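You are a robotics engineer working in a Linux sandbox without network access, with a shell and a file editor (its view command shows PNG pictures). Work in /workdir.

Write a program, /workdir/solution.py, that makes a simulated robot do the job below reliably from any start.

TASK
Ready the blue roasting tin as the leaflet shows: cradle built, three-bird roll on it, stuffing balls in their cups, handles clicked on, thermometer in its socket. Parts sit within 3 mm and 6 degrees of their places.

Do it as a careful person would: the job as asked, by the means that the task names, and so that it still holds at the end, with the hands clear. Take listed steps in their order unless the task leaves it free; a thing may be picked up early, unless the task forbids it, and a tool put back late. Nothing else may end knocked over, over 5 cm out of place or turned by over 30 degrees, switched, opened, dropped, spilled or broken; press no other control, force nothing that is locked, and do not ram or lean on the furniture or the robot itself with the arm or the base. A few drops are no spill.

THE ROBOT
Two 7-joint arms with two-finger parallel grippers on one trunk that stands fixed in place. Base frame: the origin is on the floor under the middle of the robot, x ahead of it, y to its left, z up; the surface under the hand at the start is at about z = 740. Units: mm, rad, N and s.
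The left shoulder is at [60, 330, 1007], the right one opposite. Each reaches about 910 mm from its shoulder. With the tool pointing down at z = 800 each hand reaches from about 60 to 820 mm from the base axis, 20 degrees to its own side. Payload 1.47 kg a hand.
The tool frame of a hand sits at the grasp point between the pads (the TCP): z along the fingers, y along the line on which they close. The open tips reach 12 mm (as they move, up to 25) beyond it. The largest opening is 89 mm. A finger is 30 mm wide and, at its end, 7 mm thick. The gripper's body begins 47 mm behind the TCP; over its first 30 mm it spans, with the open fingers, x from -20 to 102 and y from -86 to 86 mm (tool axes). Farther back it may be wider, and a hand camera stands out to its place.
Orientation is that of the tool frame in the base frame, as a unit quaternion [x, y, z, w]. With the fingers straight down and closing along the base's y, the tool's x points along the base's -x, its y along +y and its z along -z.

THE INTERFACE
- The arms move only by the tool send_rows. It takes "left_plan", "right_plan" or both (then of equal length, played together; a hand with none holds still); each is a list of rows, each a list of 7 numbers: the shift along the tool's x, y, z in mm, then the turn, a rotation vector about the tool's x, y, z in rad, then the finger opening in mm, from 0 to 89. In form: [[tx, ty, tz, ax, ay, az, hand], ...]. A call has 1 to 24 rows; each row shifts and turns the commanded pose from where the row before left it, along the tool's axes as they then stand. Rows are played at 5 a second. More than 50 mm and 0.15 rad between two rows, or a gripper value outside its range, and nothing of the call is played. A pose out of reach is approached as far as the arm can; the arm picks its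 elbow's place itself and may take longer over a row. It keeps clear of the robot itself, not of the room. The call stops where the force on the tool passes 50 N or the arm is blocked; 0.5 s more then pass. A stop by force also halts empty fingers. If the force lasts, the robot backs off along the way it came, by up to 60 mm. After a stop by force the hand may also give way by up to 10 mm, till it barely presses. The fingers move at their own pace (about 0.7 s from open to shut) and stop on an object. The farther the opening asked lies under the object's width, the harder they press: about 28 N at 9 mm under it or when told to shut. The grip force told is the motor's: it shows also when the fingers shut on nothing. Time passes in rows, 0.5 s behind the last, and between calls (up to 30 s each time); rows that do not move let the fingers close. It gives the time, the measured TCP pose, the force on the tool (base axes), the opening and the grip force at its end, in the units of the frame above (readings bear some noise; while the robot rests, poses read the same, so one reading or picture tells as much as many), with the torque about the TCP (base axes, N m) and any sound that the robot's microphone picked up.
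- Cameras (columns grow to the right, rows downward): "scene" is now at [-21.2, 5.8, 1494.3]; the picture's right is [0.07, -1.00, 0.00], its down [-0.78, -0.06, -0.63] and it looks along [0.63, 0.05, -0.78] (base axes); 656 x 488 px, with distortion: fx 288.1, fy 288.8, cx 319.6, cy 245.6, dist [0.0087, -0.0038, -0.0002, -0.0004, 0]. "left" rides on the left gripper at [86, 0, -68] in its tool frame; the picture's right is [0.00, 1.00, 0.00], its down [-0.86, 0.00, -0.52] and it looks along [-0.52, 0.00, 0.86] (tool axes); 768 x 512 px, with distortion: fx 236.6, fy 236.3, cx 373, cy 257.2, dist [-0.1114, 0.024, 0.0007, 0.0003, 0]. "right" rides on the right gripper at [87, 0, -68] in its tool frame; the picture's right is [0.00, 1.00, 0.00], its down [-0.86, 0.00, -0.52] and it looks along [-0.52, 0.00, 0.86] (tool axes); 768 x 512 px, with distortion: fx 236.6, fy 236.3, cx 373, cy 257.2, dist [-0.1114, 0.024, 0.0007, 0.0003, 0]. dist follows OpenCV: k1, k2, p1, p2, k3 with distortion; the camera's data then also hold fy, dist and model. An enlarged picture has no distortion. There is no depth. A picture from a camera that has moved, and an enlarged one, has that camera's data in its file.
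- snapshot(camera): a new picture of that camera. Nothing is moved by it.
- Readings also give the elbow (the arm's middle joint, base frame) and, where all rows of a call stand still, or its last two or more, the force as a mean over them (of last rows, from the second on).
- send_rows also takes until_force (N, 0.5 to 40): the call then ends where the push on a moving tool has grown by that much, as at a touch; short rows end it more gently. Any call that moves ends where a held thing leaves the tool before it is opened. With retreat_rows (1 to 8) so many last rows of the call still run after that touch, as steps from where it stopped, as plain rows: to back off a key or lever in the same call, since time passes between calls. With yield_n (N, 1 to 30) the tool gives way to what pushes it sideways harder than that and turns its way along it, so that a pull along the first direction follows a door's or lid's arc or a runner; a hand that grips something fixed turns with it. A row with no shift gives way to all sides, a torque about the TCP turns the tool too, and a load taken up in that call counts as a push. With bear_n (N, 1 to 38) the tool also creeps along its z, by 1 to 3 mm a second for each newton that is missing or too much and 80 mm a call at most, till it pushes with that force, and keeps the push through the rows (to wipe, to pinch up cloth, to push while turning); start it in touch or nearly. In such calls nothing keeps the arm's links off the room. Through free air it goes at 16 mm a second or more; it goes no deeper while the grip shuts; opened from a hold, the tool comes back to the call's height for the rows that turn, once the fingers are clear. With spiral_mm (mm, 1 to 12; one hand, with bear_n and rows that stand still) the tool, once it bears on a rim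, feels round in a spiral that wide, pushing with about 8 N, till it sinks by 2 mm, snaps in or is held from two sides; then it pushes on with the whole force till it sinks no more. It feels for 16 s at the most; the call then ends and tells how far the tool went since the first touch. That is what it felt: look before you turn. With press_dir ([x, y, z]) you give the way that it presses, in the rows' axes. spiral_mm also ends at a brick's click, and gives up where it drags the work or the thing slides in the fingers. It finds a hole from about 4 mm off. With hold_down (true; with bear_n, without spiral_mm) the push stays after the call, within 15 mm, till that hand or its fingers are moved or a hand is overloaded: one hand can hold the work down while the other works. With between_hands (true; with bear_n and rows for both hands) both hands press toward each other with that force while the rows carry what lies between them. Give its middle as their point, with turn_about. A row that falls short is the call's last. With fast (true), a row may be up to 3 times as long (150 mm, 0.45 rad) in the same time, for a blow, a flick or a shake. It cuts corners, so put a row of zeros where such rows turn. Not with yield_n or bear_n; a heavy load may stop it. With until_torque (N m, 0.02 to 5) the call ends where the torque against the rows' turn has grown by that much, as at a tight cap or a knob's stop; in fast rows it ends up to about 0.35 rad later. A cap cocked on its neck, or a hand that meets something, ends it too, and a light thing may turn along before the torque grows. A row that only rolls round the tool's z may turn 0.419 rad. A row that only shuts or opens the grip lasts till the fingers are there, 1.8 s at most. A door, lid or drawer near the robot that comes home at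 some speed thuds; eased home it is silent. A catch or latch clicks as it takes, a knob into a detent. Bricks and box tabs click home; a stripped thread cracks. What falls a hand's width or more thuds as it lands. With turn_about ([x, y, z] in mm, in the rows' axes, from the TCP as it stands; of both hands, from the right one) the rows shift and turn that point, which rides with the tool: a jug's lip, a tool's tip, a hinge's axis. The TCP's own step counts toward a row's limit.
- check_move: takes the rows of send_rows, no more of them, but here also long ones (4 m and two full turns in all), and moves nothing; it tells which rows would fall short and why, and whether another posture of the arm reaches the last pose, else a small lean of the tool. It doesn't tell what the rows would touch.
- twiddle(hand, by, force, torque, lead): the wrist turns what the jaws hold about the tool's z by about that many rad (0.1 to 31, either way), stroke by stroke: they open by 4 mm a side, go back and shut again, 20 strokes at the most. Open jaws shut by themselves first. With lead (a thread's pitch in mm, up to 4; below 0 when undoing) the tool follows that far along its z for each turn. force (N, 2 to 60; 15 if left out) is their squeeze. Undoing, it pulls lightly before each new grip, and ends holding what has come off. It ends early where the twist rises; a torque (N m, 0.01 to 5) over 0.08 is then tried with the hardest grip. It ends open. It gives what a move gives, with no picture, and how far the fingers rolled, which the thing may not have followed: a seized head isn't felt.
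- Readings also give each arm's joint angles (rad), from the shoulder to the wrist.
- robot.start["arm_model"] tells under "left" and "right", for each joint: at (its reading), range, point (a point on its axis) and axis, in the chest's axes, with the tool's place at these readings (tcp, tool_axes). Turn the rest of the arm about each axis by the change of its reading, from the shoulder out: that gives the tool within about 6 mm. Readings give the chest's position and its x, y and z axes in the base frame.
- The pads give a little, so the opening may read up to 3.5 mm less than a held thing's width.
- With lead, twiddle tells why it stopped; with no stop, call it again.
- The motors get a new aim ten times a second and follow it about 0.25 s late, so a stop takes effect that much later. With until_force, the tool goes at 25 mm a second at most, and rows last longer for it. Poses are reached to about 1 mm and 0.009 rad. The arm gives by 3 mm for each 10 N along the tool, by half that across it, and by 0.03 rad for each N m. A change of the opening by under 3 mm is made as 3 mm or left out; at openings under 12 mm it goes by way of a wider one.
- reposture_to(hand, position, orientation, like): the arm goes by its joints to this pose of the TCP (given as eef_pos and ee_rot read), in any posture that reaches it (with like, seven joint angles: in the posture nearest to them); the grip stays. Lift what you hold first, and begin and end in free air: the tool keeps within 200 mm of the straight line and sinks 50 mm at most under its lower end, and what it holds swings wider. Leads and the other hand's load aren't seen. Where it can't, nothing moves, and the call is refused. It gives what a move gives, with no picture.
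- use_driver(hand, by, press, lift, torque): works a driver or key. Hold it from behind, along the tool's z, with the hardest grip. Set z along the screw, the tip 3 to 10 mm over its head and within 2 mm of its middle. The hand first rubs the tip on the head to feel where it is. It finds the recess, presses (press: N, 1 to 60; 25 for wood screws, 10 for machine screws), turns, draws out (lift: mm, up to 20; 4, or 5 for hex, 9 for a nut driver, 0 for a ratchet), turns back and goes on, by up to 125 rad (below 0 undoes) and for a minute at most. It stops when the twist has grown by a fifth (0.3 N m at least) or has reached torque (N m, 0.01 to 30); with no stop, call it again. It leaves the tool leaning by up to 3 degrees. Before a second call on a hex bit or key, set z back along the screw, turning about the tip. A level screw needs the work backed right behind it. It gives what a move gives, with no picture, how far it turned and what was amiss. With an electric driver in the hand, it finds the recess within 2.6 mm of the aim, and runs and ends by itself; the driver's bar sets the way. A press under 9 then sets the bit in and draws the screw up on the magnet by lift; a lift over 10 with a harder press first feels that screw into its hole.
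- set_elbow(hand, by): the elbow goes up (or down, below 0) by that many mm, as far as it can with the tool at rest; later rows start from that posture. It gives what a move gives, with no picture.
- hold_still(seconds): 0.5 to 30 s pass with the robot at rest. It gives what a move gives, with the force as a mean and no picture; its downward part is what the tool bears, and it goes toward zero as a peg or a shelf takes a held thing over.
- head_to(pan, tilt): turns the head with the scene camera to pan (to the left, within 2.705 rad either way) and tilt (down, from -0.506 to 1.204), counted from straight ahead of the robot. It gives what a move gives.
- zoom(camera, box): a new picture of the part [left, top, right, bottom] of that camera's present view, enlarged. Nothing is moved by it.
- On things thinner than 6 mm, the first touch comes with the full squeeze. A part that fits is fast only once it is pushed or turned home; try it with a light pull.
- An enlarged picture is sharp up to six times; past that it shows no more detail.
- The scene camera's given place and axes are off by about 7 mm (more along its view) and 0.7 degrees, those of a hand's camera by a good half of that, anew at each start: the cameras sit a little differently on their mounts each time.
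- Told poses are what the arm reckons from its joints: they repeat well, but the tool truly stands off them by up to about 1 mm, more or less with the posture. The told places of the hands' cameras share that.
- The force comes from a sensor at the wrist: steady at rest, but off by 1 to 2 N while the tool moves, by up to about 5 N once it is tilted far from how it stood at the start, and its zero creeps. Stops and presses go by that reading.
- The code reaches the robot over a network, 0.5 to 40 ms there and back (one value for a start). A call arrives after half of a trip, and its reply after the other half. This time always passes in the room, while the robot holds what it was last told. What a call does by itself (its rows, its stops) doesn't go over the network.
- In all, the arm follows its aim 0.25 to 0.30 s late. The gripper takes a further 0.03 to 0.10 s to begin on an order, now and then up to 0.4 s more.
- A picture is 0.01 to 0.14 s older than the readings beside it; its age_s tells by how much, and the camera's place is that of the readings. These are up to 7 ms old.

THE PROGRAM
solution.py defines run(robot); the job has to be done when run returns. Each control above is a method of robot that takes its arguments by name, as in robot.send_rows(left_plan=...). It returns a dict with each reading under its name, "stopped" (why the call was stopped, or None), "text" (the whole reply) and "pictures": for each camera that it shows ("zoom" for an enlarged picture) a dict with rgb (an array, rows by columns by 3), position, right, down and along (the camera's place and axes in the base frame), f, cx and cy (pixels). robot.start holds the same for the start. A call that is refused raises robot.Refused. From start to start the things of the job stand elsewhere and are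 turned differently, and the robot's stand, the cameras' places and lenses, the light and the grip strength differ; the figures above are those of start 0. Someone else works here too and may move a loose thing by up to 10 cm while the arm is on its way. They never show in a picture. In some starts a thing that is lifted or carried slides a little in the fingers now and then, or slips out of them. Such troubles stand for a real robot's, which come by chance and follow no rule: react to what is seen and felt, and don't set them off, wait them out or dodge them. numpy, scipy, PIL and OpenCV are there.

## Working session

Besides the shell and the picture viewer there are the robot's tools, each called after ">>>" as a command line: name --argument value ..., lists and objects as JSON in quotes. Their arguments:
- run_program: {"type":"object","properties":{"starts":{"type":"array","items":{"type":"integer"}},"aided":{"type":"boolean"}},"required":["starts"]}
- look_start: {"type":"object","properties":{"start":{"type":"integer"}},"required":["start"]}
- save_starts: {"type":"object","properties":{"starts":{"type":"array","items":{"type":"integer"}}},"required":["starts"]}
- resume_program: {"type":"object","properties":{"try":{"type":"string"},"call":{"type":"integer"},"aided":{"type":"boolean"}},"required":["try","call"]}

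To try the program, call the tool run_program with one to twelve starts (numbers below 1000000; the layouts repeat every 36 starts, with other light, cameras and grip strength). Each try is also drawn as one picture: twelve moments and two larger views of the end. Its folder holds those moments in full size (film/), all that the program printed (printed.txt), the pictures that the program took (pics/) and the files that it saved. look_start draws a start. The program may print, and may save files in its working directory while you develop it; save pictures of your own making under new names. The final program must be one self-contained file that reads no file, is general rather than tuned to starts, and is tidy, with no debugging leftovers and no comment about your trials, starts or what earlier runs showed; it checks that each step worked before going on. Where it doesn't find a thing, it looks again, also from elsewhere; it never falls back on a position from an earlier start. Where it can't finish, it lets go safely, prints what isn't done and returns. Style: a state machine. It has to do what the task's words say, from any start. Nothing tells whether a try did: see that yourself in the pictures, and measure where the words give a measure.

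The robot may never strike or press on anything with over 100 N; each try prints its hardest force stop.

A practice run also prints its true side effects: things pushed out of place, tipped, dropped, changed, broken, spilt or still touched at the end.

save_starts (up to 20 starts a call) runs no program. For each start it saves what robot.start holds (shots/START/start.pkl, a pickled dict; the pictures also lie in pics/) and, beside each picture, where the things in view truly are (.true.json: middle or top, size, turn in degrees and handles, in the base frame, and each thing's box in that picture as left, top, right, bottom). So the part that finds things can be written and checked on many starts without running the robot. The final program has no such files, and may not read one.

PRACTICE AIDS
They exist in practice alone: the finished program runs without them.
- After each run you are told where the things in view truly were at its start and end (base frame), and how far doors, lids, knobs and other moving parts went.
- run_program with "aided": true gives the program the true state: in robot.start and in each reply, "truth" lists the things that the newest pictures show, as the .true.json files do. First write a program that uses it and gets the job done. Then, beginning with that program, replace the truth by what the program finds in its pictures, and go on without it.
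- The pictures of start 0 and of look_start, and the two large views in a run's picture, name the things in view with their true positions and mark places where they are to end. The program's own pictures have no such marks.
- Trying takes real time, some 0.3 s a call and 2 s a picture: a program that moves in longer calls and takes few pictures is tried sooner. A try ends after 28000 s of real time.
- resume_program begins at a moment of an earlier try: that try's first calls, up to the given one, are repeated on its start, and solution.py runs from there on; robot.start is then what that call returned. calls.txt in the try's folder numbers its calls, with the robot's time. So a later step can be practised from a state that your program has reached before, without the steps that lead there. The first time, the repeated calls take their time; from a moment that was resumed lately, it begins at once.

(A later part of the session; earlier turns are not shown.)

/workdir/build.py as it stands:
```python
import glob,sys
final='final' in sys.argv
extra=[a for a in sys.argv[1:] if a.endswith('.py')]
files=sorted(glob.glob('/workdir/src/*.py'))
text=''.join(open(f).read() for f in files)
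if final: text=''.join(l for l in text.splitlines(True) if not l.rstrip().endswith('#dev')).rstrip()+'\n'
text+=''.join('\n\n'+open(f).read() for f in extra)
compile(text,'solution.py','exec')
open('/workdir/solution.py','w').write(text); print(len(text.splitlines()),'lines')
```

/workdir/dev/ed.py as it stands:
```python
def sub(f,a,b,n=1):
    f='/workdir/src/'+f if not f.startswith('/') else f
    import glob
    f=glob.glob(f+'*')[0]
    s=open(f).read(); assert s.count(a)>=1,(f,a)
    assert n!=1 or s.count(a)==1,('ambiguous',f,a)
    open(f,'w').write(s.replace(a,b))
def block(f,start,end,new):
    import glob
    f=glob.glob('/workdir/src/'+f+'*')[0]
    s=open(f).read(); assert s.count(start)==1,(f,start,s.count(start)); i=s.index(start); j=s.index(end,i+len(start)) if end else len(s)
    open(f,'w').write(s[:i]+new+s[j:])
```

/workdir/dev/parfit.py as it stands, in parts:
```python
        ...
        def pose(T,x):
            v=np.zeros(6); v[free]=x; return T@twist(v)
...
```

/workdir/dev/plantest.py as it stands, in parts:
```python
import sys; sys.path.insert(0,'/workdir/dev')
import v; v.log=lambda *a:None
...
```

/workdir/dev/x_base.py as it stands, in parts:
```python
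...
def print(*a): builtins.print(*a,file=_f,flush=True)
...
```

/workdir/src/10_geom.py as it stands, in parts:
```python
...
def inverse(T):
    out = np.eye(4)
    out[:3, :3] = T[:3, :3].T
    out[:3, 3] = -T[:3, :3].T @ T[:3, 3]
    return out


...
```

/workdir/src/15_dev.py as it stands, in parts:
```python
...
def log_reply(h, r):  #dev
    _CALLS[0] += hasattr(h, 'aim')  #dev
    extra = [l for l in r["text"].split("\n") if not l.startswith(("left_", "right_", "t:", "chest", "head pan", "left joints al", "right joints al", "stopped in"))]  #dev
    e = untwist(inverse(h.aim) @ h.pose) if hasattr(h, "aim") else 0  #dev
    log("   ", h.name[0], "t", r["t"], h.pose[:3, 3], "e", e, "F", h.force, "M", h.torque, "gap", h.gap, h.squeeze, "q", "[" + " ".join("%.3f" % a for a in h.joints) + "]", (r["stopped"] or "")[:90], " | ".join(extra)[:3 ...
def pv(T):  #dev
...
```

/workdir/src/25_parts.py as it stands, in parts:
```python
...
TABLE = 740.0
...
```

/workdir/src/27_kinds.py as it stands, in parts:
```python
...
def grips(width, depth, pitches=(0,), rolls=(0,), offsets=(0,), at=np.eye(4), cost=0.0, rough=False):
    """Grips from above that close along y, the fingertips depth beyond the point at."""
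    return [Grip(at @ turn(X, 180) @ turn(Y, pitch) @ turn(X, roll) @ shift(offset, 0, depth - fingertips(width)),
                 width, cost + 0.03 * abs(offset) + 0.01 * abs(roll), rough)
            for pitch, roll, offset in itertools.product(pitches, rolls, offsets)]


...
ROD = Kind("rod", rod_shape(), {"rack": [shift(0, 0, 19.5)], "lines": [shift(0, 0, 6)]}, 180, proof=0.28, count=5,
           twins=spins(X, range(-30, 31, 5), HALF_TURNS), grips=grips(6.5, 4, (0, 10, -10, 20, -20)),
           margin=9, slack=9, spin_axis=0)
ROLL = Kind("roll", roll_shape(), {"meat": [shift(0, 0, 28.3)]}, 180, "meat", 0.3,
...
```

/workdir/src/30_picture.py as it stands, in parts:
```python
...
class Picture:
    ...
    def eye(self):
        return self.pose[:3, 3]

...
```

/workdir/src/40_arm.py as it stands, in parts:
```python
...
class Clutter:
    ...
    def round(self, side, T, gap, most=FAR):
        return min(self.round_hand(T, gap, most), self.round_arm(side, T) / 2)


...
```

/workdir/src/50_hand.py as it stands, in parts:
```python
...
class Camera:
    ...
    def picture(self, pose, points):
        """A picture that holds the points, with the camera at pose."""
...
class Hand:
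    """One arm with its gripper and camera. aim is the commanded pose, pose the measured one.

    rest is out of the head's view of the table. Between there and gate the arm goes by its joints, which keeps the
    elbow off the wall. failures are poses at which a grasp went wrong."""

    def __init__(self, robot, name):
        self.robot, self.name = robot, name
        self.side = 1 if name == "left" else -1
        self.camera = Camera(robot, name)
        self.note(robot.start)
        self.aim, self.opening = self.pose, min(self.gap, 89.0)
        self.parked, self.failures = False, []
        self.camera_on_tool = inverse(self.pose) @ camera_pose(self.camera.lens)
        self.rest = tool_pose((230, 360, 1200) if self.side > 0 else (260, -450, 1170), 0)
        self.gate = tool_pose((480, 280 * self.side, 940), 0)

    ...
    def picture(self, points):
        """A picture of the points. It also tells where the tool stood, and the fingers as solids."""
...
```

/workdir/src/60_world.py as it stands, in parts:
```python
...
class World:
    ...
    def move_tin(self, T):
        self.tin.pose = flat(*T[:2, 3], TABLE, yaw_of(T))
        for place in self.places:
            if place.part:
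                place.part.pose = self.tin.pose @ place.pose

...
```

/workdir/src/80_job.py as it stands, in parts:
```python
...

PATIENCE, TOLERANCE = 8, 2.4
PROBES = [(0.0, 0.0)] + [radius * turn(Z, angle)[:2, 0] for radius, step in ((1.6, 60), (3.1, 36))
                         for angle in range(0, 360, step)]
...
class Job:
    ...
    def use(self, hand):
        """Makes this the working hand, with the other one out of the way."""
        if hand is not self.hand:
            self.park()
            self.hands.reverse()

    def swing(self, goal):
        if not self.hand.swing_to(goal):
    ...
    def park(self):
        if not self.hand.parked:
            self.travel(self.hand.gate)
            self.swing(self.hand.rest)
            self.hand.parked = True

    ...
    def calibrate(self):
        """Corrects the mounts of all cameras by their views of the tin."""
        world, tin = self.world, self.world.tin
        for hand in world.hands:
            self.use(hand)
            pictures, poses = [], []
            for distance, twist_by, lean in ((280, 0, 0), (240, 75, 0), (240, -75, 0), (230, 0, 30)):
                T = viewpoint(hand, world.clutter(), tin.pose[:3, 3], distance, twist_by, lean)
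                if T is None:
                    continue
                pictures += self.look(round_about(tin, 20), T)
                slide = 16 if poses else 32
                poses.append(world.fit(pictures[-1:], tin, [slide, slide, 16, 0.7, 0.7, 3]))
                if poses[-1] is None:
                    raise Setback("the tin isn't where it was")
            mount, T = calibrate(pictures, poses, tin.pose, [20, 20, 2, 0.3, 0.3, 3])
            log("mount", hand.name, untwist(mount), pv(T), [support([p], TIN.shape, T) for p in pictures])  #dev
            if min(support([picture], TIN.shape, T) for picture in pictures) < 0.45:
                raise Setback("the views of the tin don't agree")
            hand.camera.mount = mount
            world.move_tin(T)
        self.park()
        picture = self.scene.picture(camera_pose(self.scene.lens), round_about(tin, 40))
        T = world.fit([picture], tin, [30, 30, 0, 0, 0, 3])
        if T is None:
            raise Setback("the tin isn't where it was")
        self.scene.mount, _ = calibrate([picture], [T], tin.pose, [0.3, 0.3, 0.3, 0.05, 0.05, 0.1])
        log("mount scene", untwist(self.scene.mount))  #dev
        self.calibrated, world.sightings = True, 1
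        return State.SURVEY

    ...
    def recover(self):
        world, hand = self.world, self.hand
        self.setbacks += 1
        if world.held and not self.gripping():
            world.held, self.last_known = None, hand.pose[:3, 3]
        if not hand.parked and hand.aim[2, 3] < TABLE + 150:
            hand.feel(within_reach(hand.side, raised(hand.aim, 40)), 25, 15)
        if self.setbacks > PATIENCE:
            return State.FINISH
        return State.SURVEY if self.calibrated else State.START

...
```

```bash
cd /workdir && grep -n "in hand\|slid?\|^== \(GRASP\|LIFT\|CARRY\|SEAT\)\|^move" runs/023_start1/log.txt | cut -c1-140 | head -90; sed -n 175,205p runs/023_start1/calls.txt | cut -c1-200
```

```text
92:move left frame (503.2 371.0 791.7 yaw 7.8 z 0.000 -0.000 -1.000) -> (526.4 170.6 787.7 yaw -101.4 z -0.000 0.000 -1.000) True
102:== GRASP
114:  in hand [ 1.72 -1.06 -1.06  0.17 -0.15 -0.16]
115:== LIFT
120:  in hand [ 1.92 -1.05 -3.49  0.16 -1.77 -0.16]
122:  in hand [ 2.07 -1.05 -3.94  0.16 -2.06 -0.16]
123:  slid? [0.62 0.66 0.66]
124:== CARRY
132:  in hand [ 1.53 -1.05 -2.76  0.16 -1.58 -0.16]
134:  in hand [ 1.53 -1.05 -2.9   0.16 -1.68 -0.16]
135:  slid? [0.64 0.67 0.67]
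136:== SEAT
177:move left frame (496.7 418.6 791.7 yaw 7.8 z 0.000 -0.000 -1.000) -> (340.1 207.1 787.7 yaw -101.3 z -0.000 0.000 -1.000) True
186:== GRASP
198:  in hand [ 1.67 -0.97 -0.68  0.25 -0.34 -0.21]
199:== LIFT
204:  in hand [ 1.77 -0.97 -0.28  0.25 -0.01 -0.21]
206:  in hand [ 1.04 -0.96 -1.48  0.25 -1.21 -0.21]
207:  slid? [0.69 0.7  0.71]
208:== CARRY
216:  in hand [ 0.47 -0.96 -0.56  0.25 -0.74 -0.21]
218:  in hand [ 0.45 -0.96 -0.59  0.25 -0.77 -0.21]
219:  slid? [0.67 0.69 0.69]
220:== SEAT
253:move left rod (609.8 473.4 780.2 yaw 84.5 z 0.000 -0.000 -1.000) -> (433.4 188.2 790.1 yaw -11.4 z -0.000 -0.000 -1.000) True
264:== GRASP
276:  in hand [ 2.07 -0.92 -0.12 -0.01 -0.3  -0.18]
277:== LIFT
282:  in hand [ 3.08 -0.92  0.91 -0.01 -1.36 -0.18]
284:  in hand [ 3.74 -0.92  2.1  -0.01 -1.75 -0.18]
285:  slid? [0.53 0.56 0.55]
286:== CARRY
296:  in hand [ 1.4  -0.91  0.11 -0.01 -0.2  -0.18]
298:  in hand [ 1.58 -0.92  0.03 -0.01 -0.43 -0.18]
299:  slid? [0.66 0.66 0.66]
300:== SEAT
329:move left rod (641.7 470.3 780.2 yaw 84.5 z 0.000 -0.000 -1.000) -> (429.4 167.7 800.6 yaw -11.4 z -0.000 -0.000 -1.000) True
338:== GRASP
350:  in hand [ 1.38 -1.13  0.84 -0.08  0.02 -0.05]
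351:== LIFT
356:  in hand [ 2.16 -1.13  1.35 -0.08 -0.89 -0.05]
358:  in hand [ 5.21 -1.13  1.99 -0.08 -4.22 -0.04]
359:  slid? [0.53 0.54 0.53]
360:== CARRY
370:  in hand [ 1.65 -1.13 -0.2  -0.08 -0.68 -0.05]
372:  in hand [ 2.59 -1.13 -3.57 -0.08 -2.96 -0.05]
373:  slid? [0.65 0.64 0.64]
374:== SEAT
407:move left rod (673.5 467.3 780.2 yaw 84.5 z 0.000 -0.000 -1.000) -> (437.8 208.9 800.6 yaw -11.4 z -0.000 -0.000 -1.000) True
416:== GRASP
428:  in hand [ 1.51 -1.01  0.4  -0.   -0.02 -0.06]
429:== LIFT
434:  in hand [ 2.24 -1.01  0.56 -0.   -0.97 -0.06]
436:  in hand [ 6.6  -1.01  0.99 -0.   -5.74 -0.06]
437:  slid? [0.54 0.55 0.54]
438:== CARRY
448:  in hand [ 1.71 -1.01 -0.57 -0.   -0.62 -0.06]
450:  in hand [ 2.3  -1.01 -3.31 -0.   -2.29 -0.06]
451:  slid? [0.68 0.69 0.69]
452:== SEAT
485:move left rod (705.4 464.2 780.2 yaw 84.5 z 0.000 -0.000 -1.000) -> (425.5 147.4 806.7 yaw -11.4 z -0.000 -0.000 -1.000) True
494:== GRASP
506:  in hand [ 1.11 -0.81  0.3  -0.25 -0.09 -0.1 ]
507:== LIFT
512:  in hand [ 1.87 -0.81  0.58 -0.25 -1.11 -0.1 ]
514:  in hand [ 6.81 -0.82  0.2  -0.25 -6.79 -0.09]
515:  slid? [0.48 0.5  0.49]
516:== CARRY
555:move left rod (737.2 461.1 780.2 yaw 84.5 z 0.000 -0.000 -1.000) -> (425.5 147.4 806.7 yaw -11.4 z -0.000 -0.000 -1.000) True
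565:== GRASP
577:  in hand [ 1.33 -0.52 -0.63  0.26  0.13 -0.13]
578:== LIFT
616:move left rod (735.8 458.3 780.2 yaw 83.7 z 0.000 -0.000 -1.000) -> (425.5 147.4 806.7 yaw -11.4 z -0.000 -0.000 -1.000) True
626:== GRASP
638:  in hand [ 1.38 -0.63 -0.19 -0.05  0.21 -0.21]
639:== LIFT
644:  in hand [ 1.92 -0.63 -0.34 -0.05 -0.56 -0.21]
646:  in hand [ 8.65 -0.66 -2.53 -0.07 -8.56 -0.21]
647:  slid? [0.51 0.52 0.5 ]
648:== CARRY
656:  in hand [ 3.06 -0.63  0.76 -0.05 -2.49 -0.21]
658:  in hand [10.03 -0.66  4.51 -0.07 -9.16 -0.21]
659:  slid? [0.47 0.51 0.47]
660:== SEAT
685:move left rod (399.9 20.0 766.7 yaw -0.1 z -0.006 -0.001 -1.000) -> (425.5 147.4 806.7 yaw -11.4 z -0.000 -0.000 -1.000) True
694:== GRASP
706:  in hand [ 1.34 -0.64  1.76 -0.05 -0.63 -0.67]
707:== LIFT
712:  in hand [ 3.15 -0.66  3.37 -0.06 -2.61 -0.67]
714:  in hand [ 3.31 -0.66  6.36 -0.06 -1.97 -0.67]
175 285.5 s send_rows
176 285.5 s zoom
177 288.4 s send_rows
178 289.3 s send_rows
179 289.3 s zoom
180 291.2 s send_rows
181 291.2 s zoom
182 297.0 s send_rows
183 299.4 s send_rows
184 301.6 s send_rows
185 303.5 s reposture_to
186 303.5 s zoom
187 303.5 s zoom
188 303.5 s zoom
189 303.6 s zoom
190 303.6 s zoom
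191 303.6 s zoom
192 308.2 s reposture_to
193 311.8 s send_rows
194 311.8 s zoom
195 313.6 s send_rows
196 313.6 s zoom
197 315.8 s send_rows
198 315.8 s zoom
199 318.7 s send_rows
200 319.7 s send_rows
201 319.7 s zoom
202 321.6 s send_rows
203 324.0 s send_rows
204 327.6 s send_rows
205 329.5 s reposture_to
```

```bash
cd /workdir && cat > /tmp/e1.py <<'EOF'
import sys; sys.path.insert(0,'/workdir/dev')
from ed import *
sub('27_','grips=grips(6.5, 4, (0, 10, -10, 20, -20)),\n           margin=9','\n           grips=grips(6.5, 9, (0, 10, -10)) + grips(6.5, 4, (0, 10, -10, 20, -20), cost=1.0),\n           margin=9')
sub('27_','HALF_TURNS), \n','HALF_TURNS),\n')
sub('50_','self.parked, self.failures = False, []','self.parked, self.failures, self.bias = False, [], np.eye(4)')
sub('50_','''elbow off the wall. failures are poses at which a grasp went wrong."""''','''elbow off the wall. failures are poses at which a grasp went wrong. bias is how far off this arm reckons the tin."""''')
sub('80_','''            self.park()
            self.hands.reverse()
''','''            self.park()
            self.world.move_tin(self.world.tin.pose @ inverse(self.hand.bias) @ hand.bias)
            self.hands.reverse()
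''')
sub('80_','''        world, tin = self.world, self.world.tin
        for hand in world.hands:''','''        world, tin, reckoned = self.world, self.world.tin, {}
        for hand in world.hands:''')
sub('80_','''            hand.camera.mount = mount
            world.move_tin(T)
''','''            world.move_tin(T)
            hand.camera.mount, reckoned[hand] = mount, tin.pose
        for hand in world.hands:
            hand.bias = inverse(tin.pose) @ reckoned[hand]
''')
sub('15_','(r["stopped"] or "")[:90]','(r["stopped"] or "")[:(300 if "left the" in (r["stopped"] or "") else 90)]')
sub('80_','''            world.held, self.last_known = None, hand.pose[:3, 3]
''','''            print("LOST", world.held.kind.name, hand.pose[:3, 3].round(), _CALLS[0]); hand.picture(hand.pose[:3, 3] * [1, 1, 0] + [0, 0, TABLE] + np.array([[-200, -200, 0], [200, 200, 0], [-200, 200, 0], [200, -200, 0]]))  #dev
            world.held, self.last_known = None, hand.pose[:3, 3]
''')
sub('80_','PATIENCE, TOLERANCE = 8, 2.4','PATIENCE, TOLERANCE = 8, 2.4\nPATIENCE = 4  #dev')
EOF
python3 /tmp/e1.py && python3 build.py && cat dev/plantest.py | head -40 && nproc && free -g | head -2
```

```text
2133 lines
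import sys; sys.path.insert(0,'/workdir/dev')
import v; v.log=lambda *a:None
from v import *
from u import start
KINDS={k.name:k for k in (ROOM,LEAFLET,TIN,TRAY,STAND,FRAME,ROD,ROLL,BALL,HANDLE,THERMOMETER)}
class FR:
    def __init__(s,k): s.start=start(k); s.start.setdefault('stopped',None); s.start.setdefault('text','')
def world_of(k):
    d=pickle.load(open(f'/workdir/dev/world{k}.pkl','rb')); w=World(); w.lumps=d['lumps']
    for n,T in d['things']:
        t=Thing(KINDS.get(n),T)
        if n=='table': w.room=t
        elif n=='leaflet': w.leaflets.append(t)
        elif n=='rack': k=(FRAME,ROD)[len(w.racks)]; t.kind=RACKS[k].kind; w.racks[k]=t
        elif n in('tin','tray','stand'): setattr(w,n,t)
        else: w.loose.append(t)
    return w
def ang(T):
    y,l=tool_angles(T); return '(%4.0f %4.0f %3.0f y%4.0f l%2.0f)'%(*T[:3,3],y,np.linalg.norm(l))
if __name__=='__main__':
  verbose='v' in sys.argv
  for k in [int(a) for a in sys.argv[1:] if a!='v']:
    w=world_of(k); hands=[Hand(FR(k),n) for n in('left','right')]
    w.hands=list(hands)
    for h in hands: h.aim=h.pose=h.gate
    out=[]; T0=time.time()
    for it in range(30):
        pl=w.due()
        if not pl: break
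        kind=pl.kind; t0=time.time()
        m=plan_step(w,hands,[t for t in w.loose if t.kind is kind],pl)
        if not m: out.append(kind.name+':NONE'); t=[t for t in w.loose if t.kind is kind][0]; out.append(str(t.pose[:3,3].round())); w.loose.remove(t); pl.part=t; t.pose=w.tin.pose@pl.pose; continue
        t1=time.time(); h=m.hand; s=h.name[0]
        if h is not hands[0]:
            if plan_path(hands[0],hands[0].gate,w.clutter()) is None: s+='!park'
            hands[0].aim=hands[0].gate; hands.reverse()
        if not m.grip:
            h.opening=h.gap=60; s+='!to'*(plan_path(h,backed(m.pick),w.clutter()) is None); h.aim=backed(m.put); m.thing.pose=m.put@inverse(m.pick)@m.thing.pose; out.append(s+'>drag'); continue
        h.opening=h.gap=m.grip.width+kind.margin
        if plan_path(h,backed(m.pick),w.clutter()) is None: s+='!to'+ang(h.aim)+ang(backed(m.pick))
2
               total        used        free      shared  buff/cache   available
Mem:               3           0           3           0           0           3
```

```bash
cd /workdir && sed -n 78,84p src/27_kinds.py && python3 dev/plantest.py 0 1 4 2>&1 | cut -c1-400
```

```text
           margin=9, slack=9, spin_axis=0)
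ROLL = Kind("roll", roll_shape(), {"meat": [shift(0, 0, 28.3)]}, 180, "meat", 0.3,
            twins=spins(X, range(-20, 21, 5), HALF_TURNS), grips=grips(55.5, 8, (0, 10, -10, 20, -20)),
            margin=15, bite=9, slack=8, spin_axis=0,
            squashed=Kind("squashed roll", squashed_roll_shape(), {}, 180, proof=0.3, spin_axis=0))
BALL = Kind("ball", Sphere(15.5), {"crust": [shift(0, 0, 15.3)]}, 0, "crust", 0.45, count=8,
            twins=spins(Z, range(0, 360, 15)),
0 13 l l l l l l l r l r l l r r r r l l>rest l l>rest r
1 13 l l l l l l l l l l l l l l l r l l>rest l l>rest l
4 13 l l l l l l l r r r r l l r r r l l>rest l l
```

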